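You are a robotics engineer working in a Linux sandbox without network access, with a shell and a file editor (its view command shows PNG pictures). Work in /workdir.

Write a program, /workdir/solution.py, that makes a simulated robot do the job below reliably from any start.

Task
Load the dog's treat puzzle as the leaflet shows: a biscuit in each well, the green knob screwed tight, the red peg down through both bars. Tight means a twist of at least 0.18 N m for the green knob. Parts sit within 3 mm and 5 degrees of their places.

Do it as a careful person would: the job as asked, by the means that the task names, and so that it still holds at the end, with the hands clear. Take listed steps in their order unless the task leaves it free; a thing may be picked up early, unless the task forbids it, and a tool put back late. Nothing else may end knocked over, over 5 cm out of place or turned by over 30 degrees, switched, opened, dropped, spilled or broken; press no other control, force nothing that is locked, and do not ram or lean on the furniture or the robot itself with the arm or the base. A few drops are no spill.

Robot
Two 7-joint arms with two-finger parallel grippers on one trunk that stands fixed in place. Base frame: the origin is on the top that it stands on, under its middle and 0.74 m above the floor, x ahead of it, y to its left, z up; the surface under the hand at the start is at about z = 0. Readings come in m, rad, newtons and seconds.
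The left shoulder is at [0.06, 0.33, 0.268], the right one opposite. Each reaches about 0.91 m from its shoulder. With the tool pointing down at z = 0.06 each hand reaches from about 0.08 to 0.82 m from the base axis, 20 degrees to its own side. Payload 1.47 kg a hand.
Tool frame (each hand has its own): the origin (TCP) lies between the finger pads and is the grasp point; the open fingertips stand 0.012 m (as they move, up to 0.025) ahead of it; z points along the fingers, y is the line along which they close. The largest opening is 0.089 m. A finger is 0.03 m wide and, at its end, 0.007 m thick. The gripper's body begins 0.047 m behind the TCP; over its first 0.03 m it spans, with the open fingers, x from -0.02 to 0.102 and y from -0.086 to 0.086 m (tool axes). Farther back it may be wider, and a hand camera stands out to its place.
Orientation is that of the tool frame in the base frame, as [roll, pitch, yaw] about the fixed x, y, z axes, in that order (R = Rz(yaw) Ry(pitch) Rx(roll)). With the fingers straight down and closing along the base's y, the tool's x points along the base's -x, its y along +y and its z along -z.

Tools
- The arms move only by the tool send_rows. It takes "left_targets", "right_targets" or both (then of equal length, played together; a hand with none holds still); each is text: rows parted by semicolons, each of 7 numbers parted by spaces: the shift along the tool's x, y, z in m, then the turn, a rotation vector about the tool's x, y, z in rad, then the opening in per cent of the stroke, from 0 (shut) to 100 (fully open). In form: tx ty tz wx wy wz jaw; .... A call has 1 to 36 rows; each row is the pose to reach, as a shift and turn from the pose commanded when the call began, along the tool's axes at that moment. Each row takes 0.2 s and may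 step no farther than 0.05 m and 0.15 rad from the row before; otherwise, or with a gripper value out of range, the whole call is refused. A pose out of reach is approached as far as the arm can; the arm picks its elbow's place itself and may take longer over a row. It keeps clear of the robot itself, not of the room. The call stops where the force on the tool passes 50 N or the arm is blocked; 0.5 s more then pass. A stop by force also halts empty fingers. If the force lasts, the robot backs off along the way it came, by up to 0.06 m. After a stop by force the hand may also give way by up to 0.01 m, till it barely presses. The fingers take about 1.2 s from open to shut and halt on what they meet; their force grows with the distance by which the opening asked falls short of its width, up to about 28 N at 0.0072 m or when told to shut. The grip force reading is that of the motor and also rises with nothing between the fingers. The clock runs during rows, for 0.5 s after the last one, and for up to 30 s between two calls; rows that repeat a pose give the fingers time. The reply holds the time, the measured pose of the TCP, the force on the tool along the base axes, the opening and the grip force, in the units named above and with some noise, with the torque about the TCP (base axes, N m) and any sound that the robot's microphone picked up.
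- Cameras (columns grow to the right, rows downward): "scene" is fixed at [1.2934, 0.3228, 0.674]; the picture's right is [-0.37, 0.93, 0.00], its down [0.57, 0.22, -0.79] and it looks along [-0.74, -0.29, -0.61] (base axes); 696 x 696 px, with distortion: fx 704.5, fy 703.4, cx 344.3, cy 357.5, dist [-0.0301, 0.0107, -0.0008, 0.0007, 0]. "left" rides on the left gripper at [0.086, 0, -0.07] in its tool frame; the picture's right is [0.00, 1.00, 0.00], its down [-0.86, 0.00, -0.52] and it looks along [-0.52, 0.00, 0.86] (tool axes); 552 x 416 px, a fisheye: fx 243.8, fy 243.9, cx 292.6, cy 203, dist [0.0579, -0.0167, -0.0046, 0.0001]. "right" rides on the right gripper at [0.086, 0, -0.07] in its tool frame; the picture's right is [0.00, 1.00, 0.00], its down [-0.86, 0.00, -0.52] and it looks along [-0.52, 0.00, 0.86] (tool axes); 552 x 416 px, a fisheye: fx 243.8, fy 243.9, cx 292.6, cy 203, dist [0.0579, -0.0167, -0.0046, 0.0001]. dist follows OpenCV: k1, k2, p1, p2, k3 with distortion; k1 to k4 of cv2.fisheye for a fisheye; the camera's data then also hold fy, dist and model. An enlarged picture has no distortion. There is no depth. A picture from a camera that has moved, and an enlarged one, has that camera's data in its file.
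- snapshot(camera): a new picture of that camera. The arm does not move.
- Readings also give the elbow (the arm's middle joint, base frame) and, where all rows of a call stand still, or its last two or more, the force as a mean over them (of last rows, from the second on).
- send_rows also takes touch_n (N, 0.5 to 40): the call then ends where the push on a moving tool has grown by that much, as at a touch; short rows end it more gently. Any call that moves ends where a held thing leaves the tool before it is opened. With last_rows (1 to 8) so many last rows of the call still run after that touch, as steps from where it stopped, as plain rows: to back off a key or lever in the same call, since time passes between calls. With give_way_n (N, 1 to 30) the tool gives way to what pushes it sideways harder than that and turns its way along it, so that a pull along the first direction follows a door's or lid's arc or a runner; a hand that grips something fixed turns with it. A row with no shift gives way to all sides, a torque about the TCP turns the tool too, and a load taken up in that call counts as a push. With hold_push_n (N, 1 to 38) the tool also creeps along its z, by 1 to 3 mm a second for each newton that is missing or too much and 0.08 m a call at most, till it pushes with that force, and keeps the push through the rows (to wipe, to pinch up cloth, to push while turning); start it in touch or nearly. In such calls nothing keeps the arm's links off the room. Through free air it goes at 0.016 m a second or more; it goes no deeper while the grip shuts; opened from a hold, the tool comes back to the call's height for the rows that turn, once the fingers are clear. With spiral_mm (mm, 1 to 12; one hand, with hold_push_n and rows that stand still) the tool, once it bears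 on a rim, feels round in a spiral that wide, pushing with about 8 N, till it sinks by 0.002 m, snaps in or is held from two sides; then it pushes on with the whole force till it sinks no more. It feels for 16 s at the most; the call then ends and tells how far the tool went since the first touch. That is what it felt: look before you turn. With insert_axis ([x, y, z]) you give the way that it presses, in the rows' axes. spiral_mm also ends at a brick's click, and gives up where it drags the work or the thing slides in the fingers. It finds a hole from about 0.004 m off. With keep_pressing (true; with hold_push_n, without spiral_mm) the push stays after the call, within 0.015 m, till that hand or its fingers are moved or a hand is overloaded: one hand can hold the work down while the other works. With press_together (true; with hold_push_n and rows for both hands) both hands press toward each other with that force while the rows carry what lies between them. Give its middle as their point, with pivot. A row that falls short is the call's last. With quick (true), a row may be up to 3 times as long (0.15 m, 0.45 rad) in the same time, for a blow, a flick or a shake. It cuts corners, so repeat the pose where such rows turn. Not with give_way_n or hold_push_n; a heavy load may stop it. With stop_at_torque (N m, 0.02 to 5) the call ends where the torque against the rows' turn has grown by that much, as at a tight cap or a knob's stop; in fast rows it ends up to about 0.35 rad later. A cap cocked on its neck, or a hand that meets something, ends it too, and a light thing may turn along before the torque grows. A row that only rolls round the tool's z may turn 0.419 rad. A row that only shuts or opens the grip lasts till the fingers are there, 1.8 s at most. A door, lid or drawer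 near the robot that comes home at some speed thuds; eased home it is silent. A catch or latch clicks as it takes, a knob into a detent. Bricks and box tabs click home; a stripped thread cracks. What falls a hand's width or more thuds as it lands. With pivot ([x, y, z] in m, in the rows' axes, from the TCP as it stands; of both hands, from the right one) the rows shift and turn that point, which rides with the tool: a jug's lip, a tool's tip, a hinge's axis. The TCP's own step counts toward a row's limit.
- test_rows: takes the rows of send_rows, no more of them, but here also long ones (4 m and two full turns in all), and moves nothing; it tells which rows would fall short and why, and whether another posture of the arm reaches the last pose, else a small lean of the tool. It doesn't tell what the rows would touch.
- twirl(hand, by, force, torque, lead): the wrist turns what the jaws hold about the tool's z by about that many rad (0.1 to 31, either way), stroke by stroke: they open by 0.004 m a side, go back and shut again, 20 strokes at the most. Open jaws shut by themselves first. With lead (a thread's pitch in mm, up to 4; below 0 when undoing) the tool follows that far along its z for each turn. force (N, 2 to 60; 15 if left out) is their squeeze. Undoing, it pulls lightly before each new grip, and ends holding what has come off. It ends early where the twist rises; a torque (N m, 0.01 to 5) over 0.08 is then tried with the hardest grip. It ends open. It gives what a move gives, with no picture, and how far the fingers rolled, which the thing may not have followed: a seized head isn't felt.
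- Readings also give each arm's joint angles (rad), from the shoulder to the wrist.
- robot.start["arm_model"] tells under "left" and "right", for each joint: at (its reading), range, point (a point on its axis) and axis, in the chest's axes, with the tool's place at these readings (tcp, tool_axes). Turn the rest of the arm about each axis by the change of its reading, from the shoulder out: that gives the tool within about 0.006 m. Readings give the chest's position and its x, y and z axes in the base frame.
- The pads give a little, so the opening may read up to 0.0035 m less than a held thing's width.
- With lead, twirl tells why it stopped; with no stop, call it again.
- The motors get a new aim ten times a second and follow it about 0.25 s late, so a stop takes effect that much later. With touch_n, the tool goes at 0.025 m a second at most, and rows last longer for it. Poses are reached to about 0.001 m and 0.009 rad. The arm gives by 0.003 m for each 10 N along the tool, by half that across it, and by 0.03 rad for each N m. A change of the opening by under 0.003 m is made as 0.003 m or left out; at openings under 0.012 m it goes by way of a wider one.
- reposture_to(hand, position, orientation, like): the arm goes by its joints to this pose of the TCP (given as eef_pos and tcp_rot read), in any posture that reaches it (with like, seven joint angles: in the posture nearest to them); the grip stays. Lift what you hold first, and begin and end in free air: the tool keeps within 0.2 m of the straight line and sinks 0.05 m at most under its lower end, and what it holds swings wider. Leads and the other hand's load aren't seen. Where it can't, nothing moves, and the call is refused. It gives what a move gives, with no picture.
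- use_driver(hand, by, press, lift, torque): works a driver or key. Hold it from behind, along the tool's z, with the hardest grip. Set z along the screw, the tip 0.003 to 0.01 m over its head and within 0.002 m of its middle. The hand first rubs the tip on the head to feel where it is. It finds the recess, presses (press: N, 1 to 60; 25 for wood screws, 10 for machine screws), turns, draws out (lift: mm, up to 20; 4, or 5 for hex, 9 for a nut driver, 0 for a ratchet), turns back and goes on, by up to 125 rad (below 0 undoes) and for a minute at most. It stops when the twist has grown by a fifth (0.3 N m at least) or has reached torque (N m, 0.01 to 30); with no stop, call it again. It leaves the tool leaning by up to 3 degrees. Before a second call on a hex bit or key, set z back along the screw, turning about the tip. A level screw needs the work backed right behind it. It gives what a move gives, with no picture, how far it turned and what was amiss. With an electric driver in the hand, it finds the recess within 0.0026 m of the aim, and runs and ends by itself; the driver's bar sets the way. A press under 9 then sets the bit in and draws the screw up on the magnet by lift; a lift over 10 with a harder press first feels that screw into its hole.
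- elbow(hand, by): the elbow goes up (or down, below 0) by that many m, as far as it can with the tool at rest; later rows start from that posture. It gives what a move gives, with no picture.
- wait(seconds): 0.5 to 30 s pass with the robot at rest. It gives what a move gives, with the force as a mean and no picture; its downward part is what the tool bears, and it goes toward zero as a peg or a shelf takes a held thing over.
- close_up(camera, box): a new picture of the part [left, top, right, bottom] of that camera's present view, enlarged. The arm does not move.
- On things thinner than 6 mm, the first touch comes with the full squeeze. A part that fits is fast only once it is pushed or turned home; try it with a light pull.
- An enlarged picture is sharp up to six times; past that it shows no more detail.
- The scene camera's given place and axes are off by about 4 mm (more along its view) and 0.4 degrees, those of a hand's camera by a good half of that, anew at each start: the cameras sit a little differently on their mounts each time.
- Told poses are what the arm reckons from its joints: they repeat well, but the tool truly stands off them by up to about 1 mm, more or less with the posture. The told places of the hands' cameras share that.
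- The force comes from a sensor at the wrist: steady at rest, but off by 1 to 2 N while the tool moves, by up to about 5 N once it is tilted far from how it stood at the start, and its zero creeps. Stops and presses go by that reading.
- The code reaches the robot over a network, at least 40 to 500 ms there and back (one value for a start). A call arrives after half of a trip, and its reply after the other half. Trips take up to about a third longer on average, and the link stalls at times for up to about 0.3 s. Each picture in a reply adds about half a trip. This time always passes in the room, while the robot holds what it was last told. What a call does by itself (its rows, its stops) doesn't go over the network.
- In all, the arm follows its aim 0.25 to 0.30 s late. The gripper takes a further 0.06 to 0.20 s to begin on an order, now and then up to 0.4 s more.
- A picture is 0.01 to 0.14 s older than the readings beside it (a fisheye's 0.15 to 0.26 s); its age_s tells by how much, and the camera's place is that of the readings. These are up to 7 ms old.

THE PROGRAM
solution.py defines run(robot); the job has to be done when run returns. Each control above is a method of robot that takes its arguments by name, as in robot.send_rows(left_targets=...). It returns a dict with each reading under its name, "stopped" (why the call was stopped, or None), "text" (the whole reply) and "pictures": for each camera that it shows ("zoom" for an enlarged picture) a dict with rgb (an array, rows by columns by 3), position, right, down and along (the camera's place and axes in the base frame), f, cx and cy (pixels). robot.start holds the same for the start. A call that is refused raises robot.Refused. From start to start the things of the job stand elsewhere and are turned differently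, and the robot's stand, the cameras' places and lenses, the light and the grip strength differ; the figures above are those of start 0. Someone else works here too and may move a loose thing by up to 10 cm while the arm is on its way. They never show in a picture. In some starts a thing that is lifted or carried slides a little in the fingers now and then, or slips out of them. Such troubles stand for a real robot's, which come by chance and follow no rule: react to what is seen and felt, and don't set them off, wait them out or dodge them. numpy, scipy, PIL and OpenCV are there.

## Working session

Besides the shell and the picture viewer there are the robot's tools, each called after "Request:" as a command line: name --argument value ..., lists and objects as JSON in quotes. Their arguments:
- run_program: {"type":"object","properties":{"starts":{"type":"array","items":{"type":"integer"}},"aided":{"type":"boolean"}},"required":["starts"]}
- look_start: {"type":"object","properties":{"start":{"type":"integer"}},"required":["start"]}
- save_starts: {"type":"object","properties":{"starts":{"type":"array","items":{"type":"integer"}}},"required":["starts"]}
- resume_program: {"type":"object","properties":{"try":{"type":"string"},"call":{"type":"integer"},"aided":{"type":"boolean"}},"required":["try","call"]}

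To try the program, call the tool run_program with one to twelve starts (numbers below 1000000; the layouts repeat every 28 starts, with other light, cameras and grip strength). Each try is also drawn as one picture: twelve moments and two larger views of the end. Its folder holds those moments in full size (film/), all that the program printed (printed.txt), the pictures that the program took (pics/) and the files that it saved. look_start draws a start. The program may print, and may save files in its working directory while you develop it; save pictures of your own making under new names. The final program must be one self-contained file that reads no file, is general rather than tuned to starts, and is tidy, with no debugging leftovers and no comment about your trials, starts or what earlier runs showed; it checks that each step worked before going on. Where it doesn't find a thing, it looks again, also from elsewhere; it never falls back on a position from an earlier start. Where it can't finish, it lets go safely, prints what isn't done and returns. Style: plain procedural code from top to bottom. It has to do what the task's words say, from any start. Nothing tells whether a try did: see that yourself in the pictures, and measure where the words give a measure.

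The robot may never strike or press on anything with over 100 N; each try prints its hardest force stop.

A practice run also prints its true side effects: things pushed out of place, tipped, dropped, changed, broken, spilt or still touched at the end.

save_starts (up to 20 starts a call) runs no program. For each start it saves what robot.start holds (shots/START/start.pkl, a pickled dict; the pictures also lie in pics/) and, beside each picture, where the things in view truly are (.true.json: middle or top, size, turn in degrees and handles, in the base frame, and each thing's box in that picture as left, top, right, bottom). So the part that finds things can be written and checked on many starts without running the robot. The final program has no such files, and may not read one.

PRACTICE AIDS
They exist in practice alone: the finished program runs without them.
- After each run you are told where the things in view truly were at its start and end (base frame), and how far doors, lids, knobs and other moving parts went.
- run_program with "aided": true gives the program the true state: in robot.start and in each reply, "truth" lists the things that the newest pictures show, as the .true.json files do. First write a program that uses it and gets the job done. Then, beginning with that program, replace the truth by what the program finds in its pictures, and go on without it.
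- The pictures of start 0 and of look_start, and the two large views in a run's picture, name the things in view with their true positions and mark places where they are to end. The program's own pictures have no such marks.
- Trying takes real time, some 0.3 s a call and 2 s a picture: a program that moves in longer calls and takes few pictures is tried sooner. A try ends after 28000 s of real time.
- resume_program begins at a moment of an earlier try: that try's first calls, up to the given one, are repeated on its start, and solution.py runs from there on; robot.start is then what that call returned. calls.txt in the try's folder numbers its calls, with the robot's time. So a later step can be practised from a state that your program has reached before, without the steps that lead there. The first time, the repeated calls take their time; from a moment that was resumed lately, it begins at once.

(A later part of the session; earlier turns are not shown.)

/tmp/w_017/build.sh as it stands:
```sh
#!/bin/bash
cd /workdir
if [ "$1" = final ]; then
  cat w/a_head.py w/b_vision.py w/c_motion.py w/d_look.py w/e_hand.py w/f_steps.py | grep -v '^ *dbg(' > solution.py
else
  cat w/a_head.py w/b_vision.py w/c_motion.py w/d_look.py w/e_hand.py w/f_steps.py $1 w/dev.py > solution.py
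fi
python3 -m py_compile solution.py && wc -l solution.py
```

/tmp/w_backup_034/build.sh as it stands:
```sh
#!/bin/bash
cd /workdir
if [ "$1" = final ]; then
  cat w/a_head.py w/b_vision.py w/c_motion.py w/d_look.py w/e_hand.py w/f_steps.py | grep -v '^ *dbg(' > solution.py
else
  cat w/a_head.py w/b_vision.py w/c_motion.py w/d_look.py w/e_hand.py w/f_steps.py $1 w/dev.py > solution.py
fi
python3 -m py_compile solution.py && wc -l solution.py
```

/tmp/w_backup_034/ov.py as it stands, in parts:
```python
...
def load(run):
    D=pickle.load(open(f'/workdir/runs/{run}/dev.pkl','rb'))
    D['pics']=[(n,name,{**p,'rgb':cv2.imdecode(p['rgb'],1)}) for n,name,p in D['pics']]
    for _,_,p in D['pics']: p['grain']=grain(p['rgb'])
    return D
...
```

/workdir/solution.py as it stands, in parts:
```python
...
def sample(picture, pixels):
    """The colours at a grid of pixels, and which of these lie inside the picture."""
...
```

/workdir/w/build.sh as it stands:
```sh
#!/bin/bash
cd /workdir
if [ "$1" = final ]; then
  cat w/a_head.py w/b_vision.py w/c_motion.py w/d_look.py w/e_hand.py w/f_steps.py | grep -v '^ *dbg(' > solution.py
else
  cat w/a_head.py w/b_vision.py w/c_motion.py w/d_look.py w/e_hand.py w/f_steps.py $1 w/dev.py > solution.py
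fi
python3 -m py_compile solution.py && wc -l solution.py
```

Request:
run_program --starts '[51,35,44,55,94,63,79,72]' --aided true

```text
start 51: the program ran to its end; ended at 855 s after 552 calls; force stops 0; side effects: none; picture: runs/037_start51/film.png
truly, at the start (base frame, m): treat puzzle base middle [0.581, 0.006, 0.042], turned 178.0 degrees; blue bar middle [0.859, 0.068, 0.024], turned 178.0 degrees; yellow bar middle [0.828, -0.035, 0.02], turned -7.0 degrees; dog biscuit middle [0.286, -0.197, 0.007], turned -40.0 degrees; dog biscuit middle [0.144, -0.137, 0.007], turned 156.0 degrees; dog biscuit middle [0.358, -0.181, 0.007], turned -156.0 degrees; dog biscuit middle [0.37, 0.02, 0.013], turned 180.0 degrees; red peg middle [0.26, -0.035, 0.039], turned 180.0 degrees; green knob middle [0.277, 0.025, 0.019], turned 79.0 degrees; treat puzzle leaflet middle [0.64, -0.255, 0.133], turned -177.0 degrees; biscuit board middle [0.31, 0.02, 0.014], turned 180.0 degrees; coffee maker water tank middle [0.552, -0.49, 0.277], turned 90.0 degrees; coffee maker brew button middle [0.625, -0.46, 0.372], slid to -0.0 (shut 0.0, open 0.003); capsule coffee maker cord middle [0.44, -0.543, 0.189]; capsule coffee maker middle [0.65, -0.49, 0.285], turned 90.0 degrees; coffee maker lid middle [0.721, -0.49, 0.399], turned to -0.0 degrees (shut 0.0, open 85.0)
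truly, at the end (base frame, m): treat puzzle base middle [0.581, 0.006, 0.042], turned 178.0 degrees; blue bar middle [0.581, 0.006, 0.048], turned 178.0 degrees; yellow bar middle [0.581, 0.006, 0.064], turned 178.0 degrees; dog biscuit middle [0.658, 0.005, 0.05], turned -44.0 degrees; dog biscuit middle [0.503, 0.008, 0.05], turned 157.0 degrees; dog biscuit middle [0.503, 0.008, 0.03], turned -150.0 degrees; dog biscuit middle [0.658, 0.004, 0.03], turned 178.0 degrees; red peg middle [0.535, 0.007, 0.059], turned -173.0 degrees; green knob middle [0.581, 0.006, 0.082], turned 62.0 degrees; treat puzzle leaflet middle [0.64, -0.255, 0.133], turned -177.0 degrees; biscuit board middle [0.31, 0.02, 0.014], turned 180.0 degrees; bar board middle [0.858, 0.024, 0.007], turned 178.0 degrees; capsule coffee maker cord middle [0.44, -0.543, 0.189]
truly, parts that move: coffee maker brew button slides from 0 (shut) to 3 (open) mm: -0 at the start, -0 to -0 on the way, -0 at the end; coffee maker lid turns from 0 (shut) to 85 (open) degrees: -0 at the start, -0 to -0 on the way, -0 at the end
Trouble: the fingers miss the yellow bar
The puzzle is loaded.

start 35: the program ran to its end; ended at 832 s after 448 calls; force stops 0; side effects: none; picture: runs/037_start35/film.png
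truly, at the start (base frame, m): treat puzzle base middle [0.587, 0.002, 0.042], turned -175.0 degrees; blue bar middle [0.855, 0.065, 0.024], turned 180.0 degrees; yellow bar middle [0.855, -0.025, 0.02], turned 180.0 degrees; dog biscuit middle [0.168, 0.141, 0.007], turned -123.0 degrees; dog biscuit middle [0.139, 0.091, 0.007], turned -13.0 degrees; dog biscuit middle [0.142, -0.037, 0.007], turned -10.0 degrees; dog biscuit middle [0.37, 0.02, 0.013], turned 180.0 degrees; red peg middle [0.294, -0.058, 0.014], turned -59.0 degrees; green knob middle [0.345, -0.04, 0.019], turned 180.0 degrees; treat puzzle leaflet middle [0.551, -0.249, 0.133], turned -178.0 degrees; coffee maker water tank middle [0.552, -0.49, 0.277], turned 90.0 degrees; biscuit board middle [0.31, 0.02, 0.014], turned 180.0 degrees; capsule coffee maker socket switch middle [0.398, -0.554, 0.309], turned to 9.0 degrees (shut -9.0, open 9.0); capsule coffee maker cord middle [0.44, -0.543, 0.189]; capsule coffee maker middle [0.65, -0.49, 0.285], turned 90.0 degrees; capsule coffee maker plug middle [0.406, -0.58, 0.275], turned 90.0 degrees
truly, at the end (base frame, m): treat puzzle base middle [0.587, 0.002, 0.042], turned -175.0 degrees; blue bar middle [0.587, 0.002, 0.048], turned -175.0 degrees; yellow bar middle [0.587, 0.002, 0.064], turned -175.0 degrees; dog biscuit middle [0.51, -0.005, 0.03], turned 147.0 degrees; dog biscuit middle [0.664, 0.009, 0.05], turned 54.0 degrees; dog biscuit middle [0.509, -0.006, 0.05], turned 15.0 degrees; dog biscuit middle [0.664, 0.01, 0.03], turned -174.0 degrees; red peg middle [0.542, -0.002, 0.059], turned 68.0 degrees; green knob middle [0.587, 0.002, 0.082], turned 150.0 degrees; treat puzzle leaflet middle [0.551, -0.249, 0.133], turned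 -178.0 degrees; capsule coffee maker socket switch middle [0.398, -0.554, 0.309], turned to 9.0 degrees (shut -9.0, open 9.0); biscuit board middle [0.31, 0.02, 0.014], turned 180.0 degrees; capsule coffee maker plug middle [0.406, -0.58, 0.275], turned 90.0 degrees; bar board middle [0.855, 0.02, 0.007], turned 180.0 degrees; capsule coffee maker cord middle [0.44, -0.543, 0.189]
truly, parts that move: capsule coffee maker socket switch turns from -9 (shut) to 9 (open) degrees: 9 at the start, 9 to 9 on the way, 9 at the end
Trouble: the fingers miss the biscuit
Trouble: the arm does not reach its goal
The puzzle is loaded.

start 44: the program ran to its end; ended at 710 s after 365 calls; force stops 0; side effects: none; picture: runs/037_start44/film.png
truly, at the start (base frame, m): treat puzzle base middle [0.573, 0.01, 0.042], turned -178.0 degrees; blue bar middle [0.849, 0.065, 0.024], turned -177.0 degrees; yellow bar middle [0.854, -0.025, 0.02], turned -177.0 degrees; dog biscuit middle [0.37, 0.08, 0.013], turned 180.0 degrees; dog biscuit middle [0.128, 0.008, 0.007], turned -62.0 degrees; dog biscuit middle [0.194, 0.039, 0.007], turned -52.0 degrees; dog biscuit middle [0.37, 0.02, 0.013], turned 180.0 degrees; red peg middle [0.26, -0.035, 0.039], turned 180.0 degrees; green knob middle [0.312, -0.03, 0.019], turned 30.0 degrees; biscuit board middle [0.31, 0.02, 0.014], turned 180.0 degrees; treat puzzle leaflet middle [0.629, -0.276, 0.133], turned 180.0 degrees; coffee maker water tank middle [0.552, -0.49, 0.277], turned 90.0 degrees; coffee maker brew button middle [0.625, -0.46, 0.372], slid to -0.0 (shut 0.0, open 0.003); capsule coffee maker cord middle [0.44, -0.543, 0.189]
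truly, at the end (base frame, m): treat puzzle base middle [0.573, 0.01, 0.042], turned -178.0 degrees; blue bar middle [0.573, 0.01, 0.048], turned -178.0 degrees; yellow bar middle [0.573, 0.009, 0.064], turned -178.0 degrees; dog biscuit middle [0.65, 0.012, 0.03], turned -179.0 degrees; dog biscuit middle [0.495, 0.007, 0.05], turned -57.0 degrees; dog biscuit middle [0.651, 0.012, 0.05], turned -47.0 degrees; dog biscuit middle [0.495, 0.009, 0.03], turned -178.0 degrees; red peg middle [0.527, 0.008, 0.059], turned -180.0 degrees; green knob middle [0.573, 0.01, 0.082], turned 11.0 degrees; capsule coffee maker socket switch middle [0.398, -0.554, 0.309], turned to 9.0 degrees (shut -9.0, open 9.0); biscuit board middle [0.31, 0.02, 0.014], turned 180.0 degrees; capsule coffee maker plug middle [0.406, -0.58, 0.275], turned 90.0 degrees; treat puzzle leaflet middle [0.629, -0.276, 0.133], turned 180.0 degrees; bar board middle [0.852, 0.02, 0.007], turned -177.0 degrees; capsule coffee maker cord middle [0.44, -0.543, 0.189]
truly, parts that move: coffee maker brew button slides from 0 (shut) to 3 (open) mm: -0 at the start, -0 to -0 on the way, -0 at the end; capsule coffee maker socket switch turns from -9 (shut) to 9 (open) degrees: 9 at the start, 9 to 9 on the way, 9 at the end
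The puzzle is loaded.

start 55: the program ran to its end; ended at 859 s after 390 calls; force stops 0; side effects: none; picture: runs/037_start55/film.png
truly, at the start (base frame, m): treat puzzle base middle [0.57, 0.02, 0.042], turned 180.0 degrees; blue bar middle [0.84, 0.068, 0.024], turned -178.0 degrees; yellow bar middle [0.833, -0.063, 0.018], turned 156.0 degrees; dog biscuit middle [0.239, 0.031, 0.013], turned -20.0 degrees; dog biscuit middle [0.133, 0.115, 0.007], turned 73.0 degrees; dog biscuit middle [0.301, -0.127, 0.007], turned -131.0 degrees; dog biscuit middle [0.37, 0.02, 0.013], turned 180.0 degrees; red peg middle [0.281, -0.003, 0.014], turned 31.0 degrees; green knob middle [0.29, -0.062, 0.019], turned -147.0 degrees; treat puzzle leaflet middle [0.564, -0.265, 0.133], turned 179.0 degrees; coffee maker water tank middle [0.552, -0.49, 0.277], turned 90.0 degrees; biscuit board middle [0.31, 0.02, 0.014], turned 180.0 degrees; coffee maker brew button middle [0.625, -0.46, 0.372], slid to -0.0 (shut 0.0, open 0.003); capsule coffee maker cord middle [0.44, -0.543, 0.189]; capsule coffee maker middle [0.65, -0.49, 0.285], turned 90.0 degrees; coffee maker power button middle [0.625, -0.52, 0.372], slid to -0.0 (shut 0.0, open 0.003)
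truly, at the end (base frame, m): treat puzzle base middle [0.57, 0.02, 0.042], turned 180.0 degrees; blue bar middle [0.57, 0.02, 0.048], turned -180.0 degrees; yellow bar middle [0.57, 0.019, 0.064], turned -180.0 degrees; dog biscuit middle [0.648, 0.021, 0.03], turned -19.0 degrees; dog biscuit middle [0.492, 0.02, 0.05], turned 111.0 degrees; dog biscuit middle [0.648, 0.019, 0.05], turned -133.0 degrees; dog biscuit middle [0.492, 0.02, 0.03], turned -180.0 degrees; red peg middle [0.524, 0.019, 0.059], turned 37.0 degrees; green knob middle [0.57, 0.02, 0.082], turned -103.0 degrees; biscuit board middle [0.31, 0.02, 0.014], turned 180.0 degrees; treat puzzle leaflet middle [0.564, -0.265, 0.133], turned 179.0 degrees; bar board middle [0.842, 0.023, 0.007], turned -178.0 degrees; capsule coffee maker cord middle [0.44, -0.543, 0.189]
truly, parts that move: coffee maker brew button slides from 0 (shut) to 3 (open) mm: -0 at the start, -0 to -0 on the way, -0 at the end; coffee maker power button slides from 0 (shut) to 3 (open) mm: -0 at the start, -0 to -0 on the way, -0 at the end
The puzzle is loaded.

start 94: the program ran to its end; ended at 705 s after 372 calls; force stops 0; side effects: none; picture: runs/037_start94/film.png
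truly, at the start (base frame, m): treat puzzle base middle [0.57, 0.02, 0.042], turned 180.0 degrees; blue bar middle [0.831, 0.075, 0.024], turned 165.0 degrees; yellow bar middle [0.856, -0.025, 0.02], turned -180.0 degrees; dog biscuit middle [0.37, 0.08, 0.013], turned 180.0 degrees; dog biscuit middle [0.603, 0.145, 0.007], turned 13.0 degrees; dog biscuit middle [0.123, 0.061, 0.007], turned -152.0 degrees; dog biscuit middle [0.37, 0.02, 0.013], turned 180.0 degrees; red peg middle [0.26, -0.035, 0.039], turned 180.0 degrees; green knob middle [0.345, -0.04, 0.019], turned 180.0 degrees; treat puzzle leaflet middle [0.548, -0.273, 0.133], turned 170.0 degrees; coffee maker water tank middle [0.552, -0.49, 0.277], turned 90.0 degrees; biscuit board middle [0.31, 0.02, 0.014], turned 180.0 degrees; capsule coffee maker cord middle [0.44, -0.543, 0.189]; capsule coffee maker middle [0.65, -0.49, 0.285], turned 90.0 degrees
truly, at the end (base frame, m): treat puzzle base middle [0.57, 0.02, 0.042], turned 180.0 degrees; blue bar middle [0.57, 0.019, 0.048], turned 180.0 degrees; yellow bar middle [0.57, 0.02, 0.064], turned -180.0 degrees; dog biscuit middle [0.648, 0.02, 0.03], turned 179.0 degrees; dog biscuit middle [0.648, 0.02, 0.049], turned -48.0 degrees; dog biscuit middle [0.492, 0.02, 0.049], turned -151.0 degrees; dog biscuit middle [0.492, 0.021, 0.03], turned 180.0 degrees; red peg middle [0.524, 0.02, 0.059], turned 171.0 degrees; green knob middle [0.57, 0.02, 0.082], turned 160.0 degrees; biscuit board middle [0.31, 0.02, 0.014], turned 180.0 degrees; treat puzzle leaflet middle [0.548, -0.273, 0.133], turned 170.0 degrees; bar board middle [0.856, 0.02, 0.007], turned -180.0 degrees
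Trouble: the arm stopped: stopped in row 9 (left hand): the held thing left the tool; the commanded pose is now the measured one
The puzzle is loaded.

start 63: the program ran to its end; ended at 897 s after 401 calls; force stops 0; side effects: none; picture: runs/037_start63/film.png
truly, at the start (base frame, m): treat puzzle base middle [0.587, 0.002, 0.042], turned -175.0 degrees; blue bar middle [0.855, 0.065, 0.024], turned 180.0 degrees; yellow bar middle [0.855, -0.025, 0.02], turned 180.0 degrees; dog biscuit middle [0.168, 0.141, 0.007], turned -123.0 degrees; dog biscuit middle [0.139, 0.091, 0.007], turned -13.0 degrees; dog biscuit middle [0.142, -0.037, 0.007], turned -10.0 degrees; dog biscuit middle [0.37, 0.02, 0.013], turned -180.0 degrees; red peg middle [0.294, -0.058, 0.014], turned -59.0 degrees; green knob middle [0.345, -0.04, 0.019], turned -180.0 degrees; treat puzzle leaflet middle [0.551, -0.249, 0.133], turned -178.0 degrees; coffee maker water tank middle [0.552, -0.49, 0.277], turned 90.0 degrees; capsule coffee maker socket switch middle [0.398, -0.554, 0.309], turned to 9.0 degrees (shut -9.0, open 9.0); capsule coffee maker cord middle [0.44, -0.543, 0.189]; capsule coffee maker middle [0.65, -0.49, 0.285], turned 90.0 degrees; biscuit board middle [0.31, 0.02, 0.014], turned -180.0 degrees; capsule coffee maker plug middle [0.406, -0.58, 0.275], turned 90.0 degrees
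truly, at the end (base frame, m): treat puzzle base middle [0.587, 0.002, 0.042], turned -175.0 degrees; blue bar middle [0.587, 0.002, 0.048], turned -175.0 degrees; yellow bar middle [0.588, 0.002, 0.064], turned -175.0 degrees; dog biscuit middle [0.665, 0.009, 0.05], turned 148.0 degrees; dog biscuit middle [0.508, -0.004, 0.05], turned -5.0 degrees; dog biscuit middle [0.509, -0.005, 0.03], turned -4.0 degrees; dog biscuit middle [0.665, 0.009, 0.03], turned 175.0 degrees; red peg middle [0.542, -0.002, 0.059], turned 70.0 degrees; green knob middle [0.587, 0.002, 0.082], turned 165.0 degrees; treat puzzle leaflet middle [0.551, -0.249, 0.133], turned -178.0 degrees; capsule coffee maker socket switch middle [0.398, -0.554, 0.309], turned to 9.0 degrees (shut -9.0, open 9.0); biscuit board middle [0.31, 0.02, 0.014], turned 180.0 degrees; capsule coffee maker plug middle [0.406, -0.58, 0.275], turned 90.0 degrees; bar board middle [0.855, 0.02, 0.007], turned 180.0 degrees; capsule coffee maker cord middle [0.44, -0.543, 0.189]
truly, parts that move: capsule coffee maker socket switch turns from -9 (shut) to 9 (open) degrees: 9 at the start, 9 to 9 on the way, 9 at the end
Trouble: the arm stopped: stopped in row 13 (left hand): the held thing left the tool; the commanded pose is now the measured one
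The puzzle is loaded.

start 79: the program ran to its end; ended at 714 s after 373 calls; force stops 0; side effects: none; picture: runs/037_start79/film.png
truly, at the start (base frame, m): treat puzzle base middle [0.581, 0.006, 0.042], turned 178.0 degrees; blue bar middle [0.859, 0.068, 0.024], turned 178.0 degrees; yellow bar middle [0.828, -0.035, 0.02], turned -7.0 degrees; dog biscuit middle [0.286, -0.197, 0.007], turned -40.0 degrees; dog biscuit middle [0.144, -0.137, 0.007], turned 156.0 degrees; dog biscuit middle [0.358, -0.181, 0.007], turned -156.0 degrees; dog biscuit middle [0.37, 0.02, 0.013], turned 180.0 degrees; red peg middle [0.26, -0.035, 0.039], turned 180.0 degrees; green knob middle [0.277, 0.025, 0.019], turned 79.0 degrees; treat puzzle leaflet middle [0.64, -0.255, 0.133], turned -177.0 degrees; coffee maker water tank middle [0.552, -0.49, 0.277], turned 90.0 degrees; capsule coffee maker cord middle [0.44, -0.543, 0.189]; capsule coffee maker socket switch middle [0.398, -0.554, 0.309], turned to 9.0 degrees (shut -9.0, open 9.0); coffee maker brew button middle [0.625, -0.46, 0.372], slid to -0.0 (shut 0.0, open 0.003); capsule coffee maker plug middle [0.406, -0.58, 0.275], turned 90.0 degrees; biscuit board middle [0.31, 0.02, 0.014], turned 180.0 degrees
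truly, at the end (base frame, m): treat puzzle base middle [0.581, 0.006, 0.042], turned 178.0 degrees; blue bar middle [0.581, 0.006, 0.048], turned 178.0 degrees; yellow bar middle [0.581, 0.005, 0.064], turned 178.0 degrees; dog biscuit middle [0.659, 0.004, 0.05], turned -43.0 degrees; dog biscuit middle [0.503, 0.009, 0.05], turned 156.0 degrees; dog biscuit middle [0.504, 0.007, 0.03], turned -150.0 degrees; dog biscuit middle [0.658, 0.004, 0.03], turned -179.0 degrees; red peg middle [0.535, 0.007, 0.059], turned 171.0 degrees; green knob middle [0.581, 0.006, 0.082], turned 63.0 degrees; capsule coffee maker socket switch middle [0.398, -0.554, 0.309], turned to 9.0 degrees (shut -9.0, open 9.0); treat puzzle leaflet middle [0.64, -0.255, 0.133], turned -177.0 degrees; biscuit board middle [0.31, 0.02, 0.014], turned -180.0 degrees; capsule coffee maker plug middle [0.406, -0.58, 0.275], turned 90.0 degrees; bar board middle [0.858, 0.024, 0.007], turned 178.0 degrees; capsule coffee maker cord middle [0.44, -0.543, 0.189]
truly, parts that move: capsule coffee maker socket switch turns from -9 (shut) to 9 (open) degrees: 9 at the start, 9 to 9 on the way, 9 at the end; coffee maker brew button slides from 0 (shut) to 3 (open) mm: -0 at the start, -0 to -0 on the way, -0 at the end
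The puzzle is loaded.

start 72: the program ran to its end; ended at 784 s after 376 calls; force stops 0; side effects: none; picture: runs/037_start72/film.png
truly, at the start (base frame, m): treat puzzle base middle [0.573, 0.01, 0.042], turned -178.0 degrees; blue bar middle [0.849, 0.065, 0.024], turned -177.0 degrees; yellow bar middle [0.854, -0.025, 0.02], turned -177.0 degrees; dog biscuit middle [0.37, 0.08, 0.013], turned 180.0 degrees; dog biscuit middle [0.128, 0.008, 0.007], turned -62.0 degrees; dog biscuit middle [0.194, 0.039, 0.007], turned -52.0 degrees; dog biscuit middle [0.37, 0.02, 0.013], turned 180.0 degrees; red peg middle [0.26, -0.035, 0.039], turned 180.0 degrees; green knob middle [0.312, -0.03, 0.019], turned 30.0 degrees; treat puzzle leaflet middle [0.629, -0.276, 0.133], turned 180.0 degrees; coffee maker water tank middle [0.552, -0.49, 0.277], turned 90.0 degrees; capsule coffee maker cord middle [0.44, -0.543, 0.189]; capsule coffee maker socket switch middle [0.398, -0.554, 0.309], turned to 9.0 degrees (shut -9.0, open 9.0); coffee maker brew button middle [0.625, -0.46, 0.372], slid to -0.0 (shut 0.0, open 0.003); biscuit board middle [0.31, 0.02, 0.014], turned 180.0 degrees; capsule coffee maker plug middle [0.406, -0.58, 0.275], turned 90.0 degrees
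truly, at the end (base frame, m): treat puzzle base middle [0.573, 0.01, 0.042], turned -178.0 degrees; blue bar middle [0.573, 0.009, 0.048], turned -178.0 degrees; yellow bar middle [0.573, 0.009, 0.064], turned -178.0 degrees; dog biscuit middle [0.651, 0.012, 0.03], turned -178.0 degrees; dog biscuit middle [0.495, 0.007, 0.05], turned -60.0 degrees; dog biscuit middle [0.651, 0.013, 0.05], turned -47.0 degrees; dog biscuit middle [0.495, 0.008, 0.03], turned -178.0 degrees; red peg middle [0.527, 0.008, 0.059], turned 178.0 degrees; green knob middle [0.573, 0.01, 0.082], turned 7.0 degrees; capsule coffee maker socket switch middle [0.398, -0.554, 0.309], turned to 9.0 degrees (shut -9.0, open 9.0); biscuit board middle [0.31, 0.02, 0.014], turned 180.0 degrees; capsule coffee maker plug middle [0.406, -0.58, 0.275], turned 90.0 degrees; treat puzzle leaflet middle [0.629, -0.276, 0.133], turned 180.0 degrees; bar board middle [0.852, 0.02, 0.007], turned -177.0 degrees; capsule coffee maker cord middle [0.44, -0.543, 0.189]
truly, parts that move: capsule coffee maker socket switch turns from -9 (shut) to 9 (open) degrees: 9 at the start, 9 to 9 on the way, 9 at the end; coffee maker brew button slides from 0 (shut) to 3 (open) mm: -0 at the start, -0 to -0 on the way, -0 at the end
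The puzzle is loaded.
```

```bash
cd /workdir; python3 w/t32.py 037 | tail -2; python3 w/t31.py 037 | sed 's/off.* d \[/d [/' | tr '\n' ';'; echo; grep -B9 "TROUBLE the fingers miss" runs/037_start51/log.txt | grep -v "wait\|look" | cut -c1-190; n=$(grep "TROUBLE the fingers miss" runs/037_start51/log.txt | tr -d '[' | cut -d']' -f1); python3 - <<EOF
import pickle
D=pickle.load(open('/workdir/runs/037_start51/dev.pkl','rb'))
print([(k+1,t['centre'],t['yaw']) for k in range($n-6,$n+1) for t in D['calls'][k][2]['truth'] if t['name']=='yellow bar'])
EOF
grep -B3 "TROUBLE the arm does not" runs/037_start35/log.txt | cut -c1-200
```

```text
mean [ 0.04 -0.01  0.09  0.10 -0.05 -0.11 -0.02  0.06] 
sd   [0.69 0.72 0.62 0.65 0.25 0.36 0.13 0.27]
037 35 d [0 1 0 0 0] [0 1 0 1 0 0 0 0];037 44 d [0 1 0 0 0] [ 0  1 -1  0  0  0  0  0];037 51 d [0 1 0 0 0] [ 0  0 -1  0 -1  0 -1  1];037 55 d [0 1 0 0 0] [ 0  0  0  0  0 -1  0  0];037 63 d [0 1 0 0 1] [ 0  0  0  0 -1  0  0  0];037 72 d [0 0 0 0 0] [0 0 0 0 0 0 0 1];037 79 d [0 0 0 0 0] [0 0 0 0 0 0 0 0];037 94 d [0 0 0 0 0] [0 0 0 0 0 0 0 0];
[340] take yellow bar (0.0, '0.5512,0.2193,0.0254 y134.1 t2.0', 0.06, np.float64(0.07538987786271253))
[341]    send_rows {} n20 407.4000 [0.5511, 0.2193, 0.0696] [-3.112, -0.002, 2.34] F [-0.1, -0.3, -0.1] gap 0.0612 0.0000 J7 2.7120  4.9s
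[343] still yellow bar 0.5510,0.2193,0.0123 y-46.0 t2.0 0.9833 moved 0.0003
[344]    send_rows {} n1 409.7000 [0.5514, 0.2199, 0.0601] [-3.103, 0.0, 2.337] F [-0.1, -0.2, -0.2] gap 0.0612 0.0000 J7 2.7070  0.9s
[345]    send_rows {'touch_n': 4} n9 412.8000 [0.5513, 0.2192, 0.0255] [-3.105, 0.0, 2.337] F [-0.3, -0.1, -0.1] gap 0.0612 0.0000 J7 2.7560  2.5s
[346]    send_rows {} n1 414.0000 [0.5515, 0.2193, 0.0257] [-3.105, 0.0, 2.337] F [-0.1, -0.1, -0.2] gap 0.0340 0.0000 J7 2.7540  0.8s
[347]    send_rows {} n1 415.4000 [0.5516, 0.2193, 0.0257] [-3.105, 0.0, 2.337] F [-0.2, -0.2, -0.2] gap 0.0599 0.1000 J7 2.7540  0.9s
[347] TROUBLE the fingers miss the yellow bar
[(342, [0.551, 0.22, 0.006], -46.0), (343, [0.551, 0.22, 0.006], -46.0), (344, [0.483, 0.209, 0.006], -43.0), (345, [0.461, 0.205, 0.006], -43.0), (346, [0.461, 0.205, 0.006], -43.0), (347, [0.461, 0.205, 0.006], -43.0), (348, [0.461, 0.205, 0.006], -43.0)]
[111]    send_rows {} n14 160.3000 [0.1005, -0.1774, 0.1366] [-3.102, -0.243, 0.639] F [-0.5, -0.1, 0.2] gap 0.0399 0.1000 J7 1.9180  2.3s
[112]    send_rows {} n3 161.2000 [0.101, -0.1774, 0.137] [-3.102, -0.243, 0.639] F [-0.4, -0.2, -0.1] gap 0.0399 0.0000 J7 1.9160  0.8s
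[113]    send_rows {} n2 162.1000 [0.101, -0.1774, 0.137] [-3.102, -0.243, 0.639] F [-0.5, -0.3, 0.1] gap 0.0399 0.0000 J7 1.9160  0.6s
[113] TROUBLE the arm does not reach its goal
```

```bash
cd /workdir; w/build.sh final; cp solution.py w/final_v1.py; grep -n -i "dbg\|PICS\|FITS\|truth\|open(\|pickle\|trial \|start [0-9]" solution.py; grep -n "^ *#" solution.py | cut -c1-150; python3 -c "
import random; r=random.Random(); s=r.sample(range(1000,1000000),10); print(s,[x%28 for x in s])"
```

```text
1477 solution.py
443:    """The best of the fits from the likeliest guesses, and its agreement."""
445:    fits = [fit(pictures, kind, guess, doubt, reach, axes) for guess in guesses]
446:    return max(((pose, agreement(pictures, kind, pose)) for pose in fits), key=lambda found: found[1])
471:    fits = [best_fit(pictures, kind, group, doubt, 0.003, np.eye(4))
473:    fits.append(best_fit(pictures, kind, [pose @ shift(z=-height) @ turn(x=np.pi) for pose, _ in fits], doubt, 0.003, np.eye(4)))
474:    return max(fits, key=lambda found: found[1])
837:    """A thing's pose from two pictures of it, and how well it fits them."""
858:    fits = [best_fit(pictures, name, [guess], [0.003, 0.003, 0.003, 0.005, 0.005, 0])] if guess[2, 3] > 0.035 else []
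859:    for _ in range(0 if fits and fits[0][1] > 0.8 else 2):
862:        fits.append(best_fit(pictures, name, free or lying, [0.003, 0.003, 0.003, 0.1, 0.1, 0], 0.004))
863:        guess = fits[-1][0]
864:    return max(fits, key=lambda found: found[1])
1193:        trial = shift(x, y) @ goal
15:# The parts. A part's origin is the middle of its top face; the peg's is the middle of its head.
28:# The board for the small parts with the peg's holder, the longer tray for the bars, and the leaflet's sloping panel.
34:# The robot.
40:# Spots of the table to look at; the far ones are out of reach for work on the base.
44:# The robot's readings, aim, camera and grip; the poses of the things, as they were last seen.
57:# ---------------------------------------------------------------- poses
110:# ---------------------------------------------------------------- shapes
267:# ---------------------------------------------------------------- pictures
475:# ---------------------------------------------------------------- moving
668:# ---------------------------------------------------------------- looking
930:# ---------------------------------------------------------------- handling
1203:# ---------------------------------------------------------------- the steps
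[526779, 469814, 321653, 690787, 952101, 453600, 696947, 662481, 931761, 490929] [15, 2, 17, 27, 17, 0, 27, 1, 5, 5]
```

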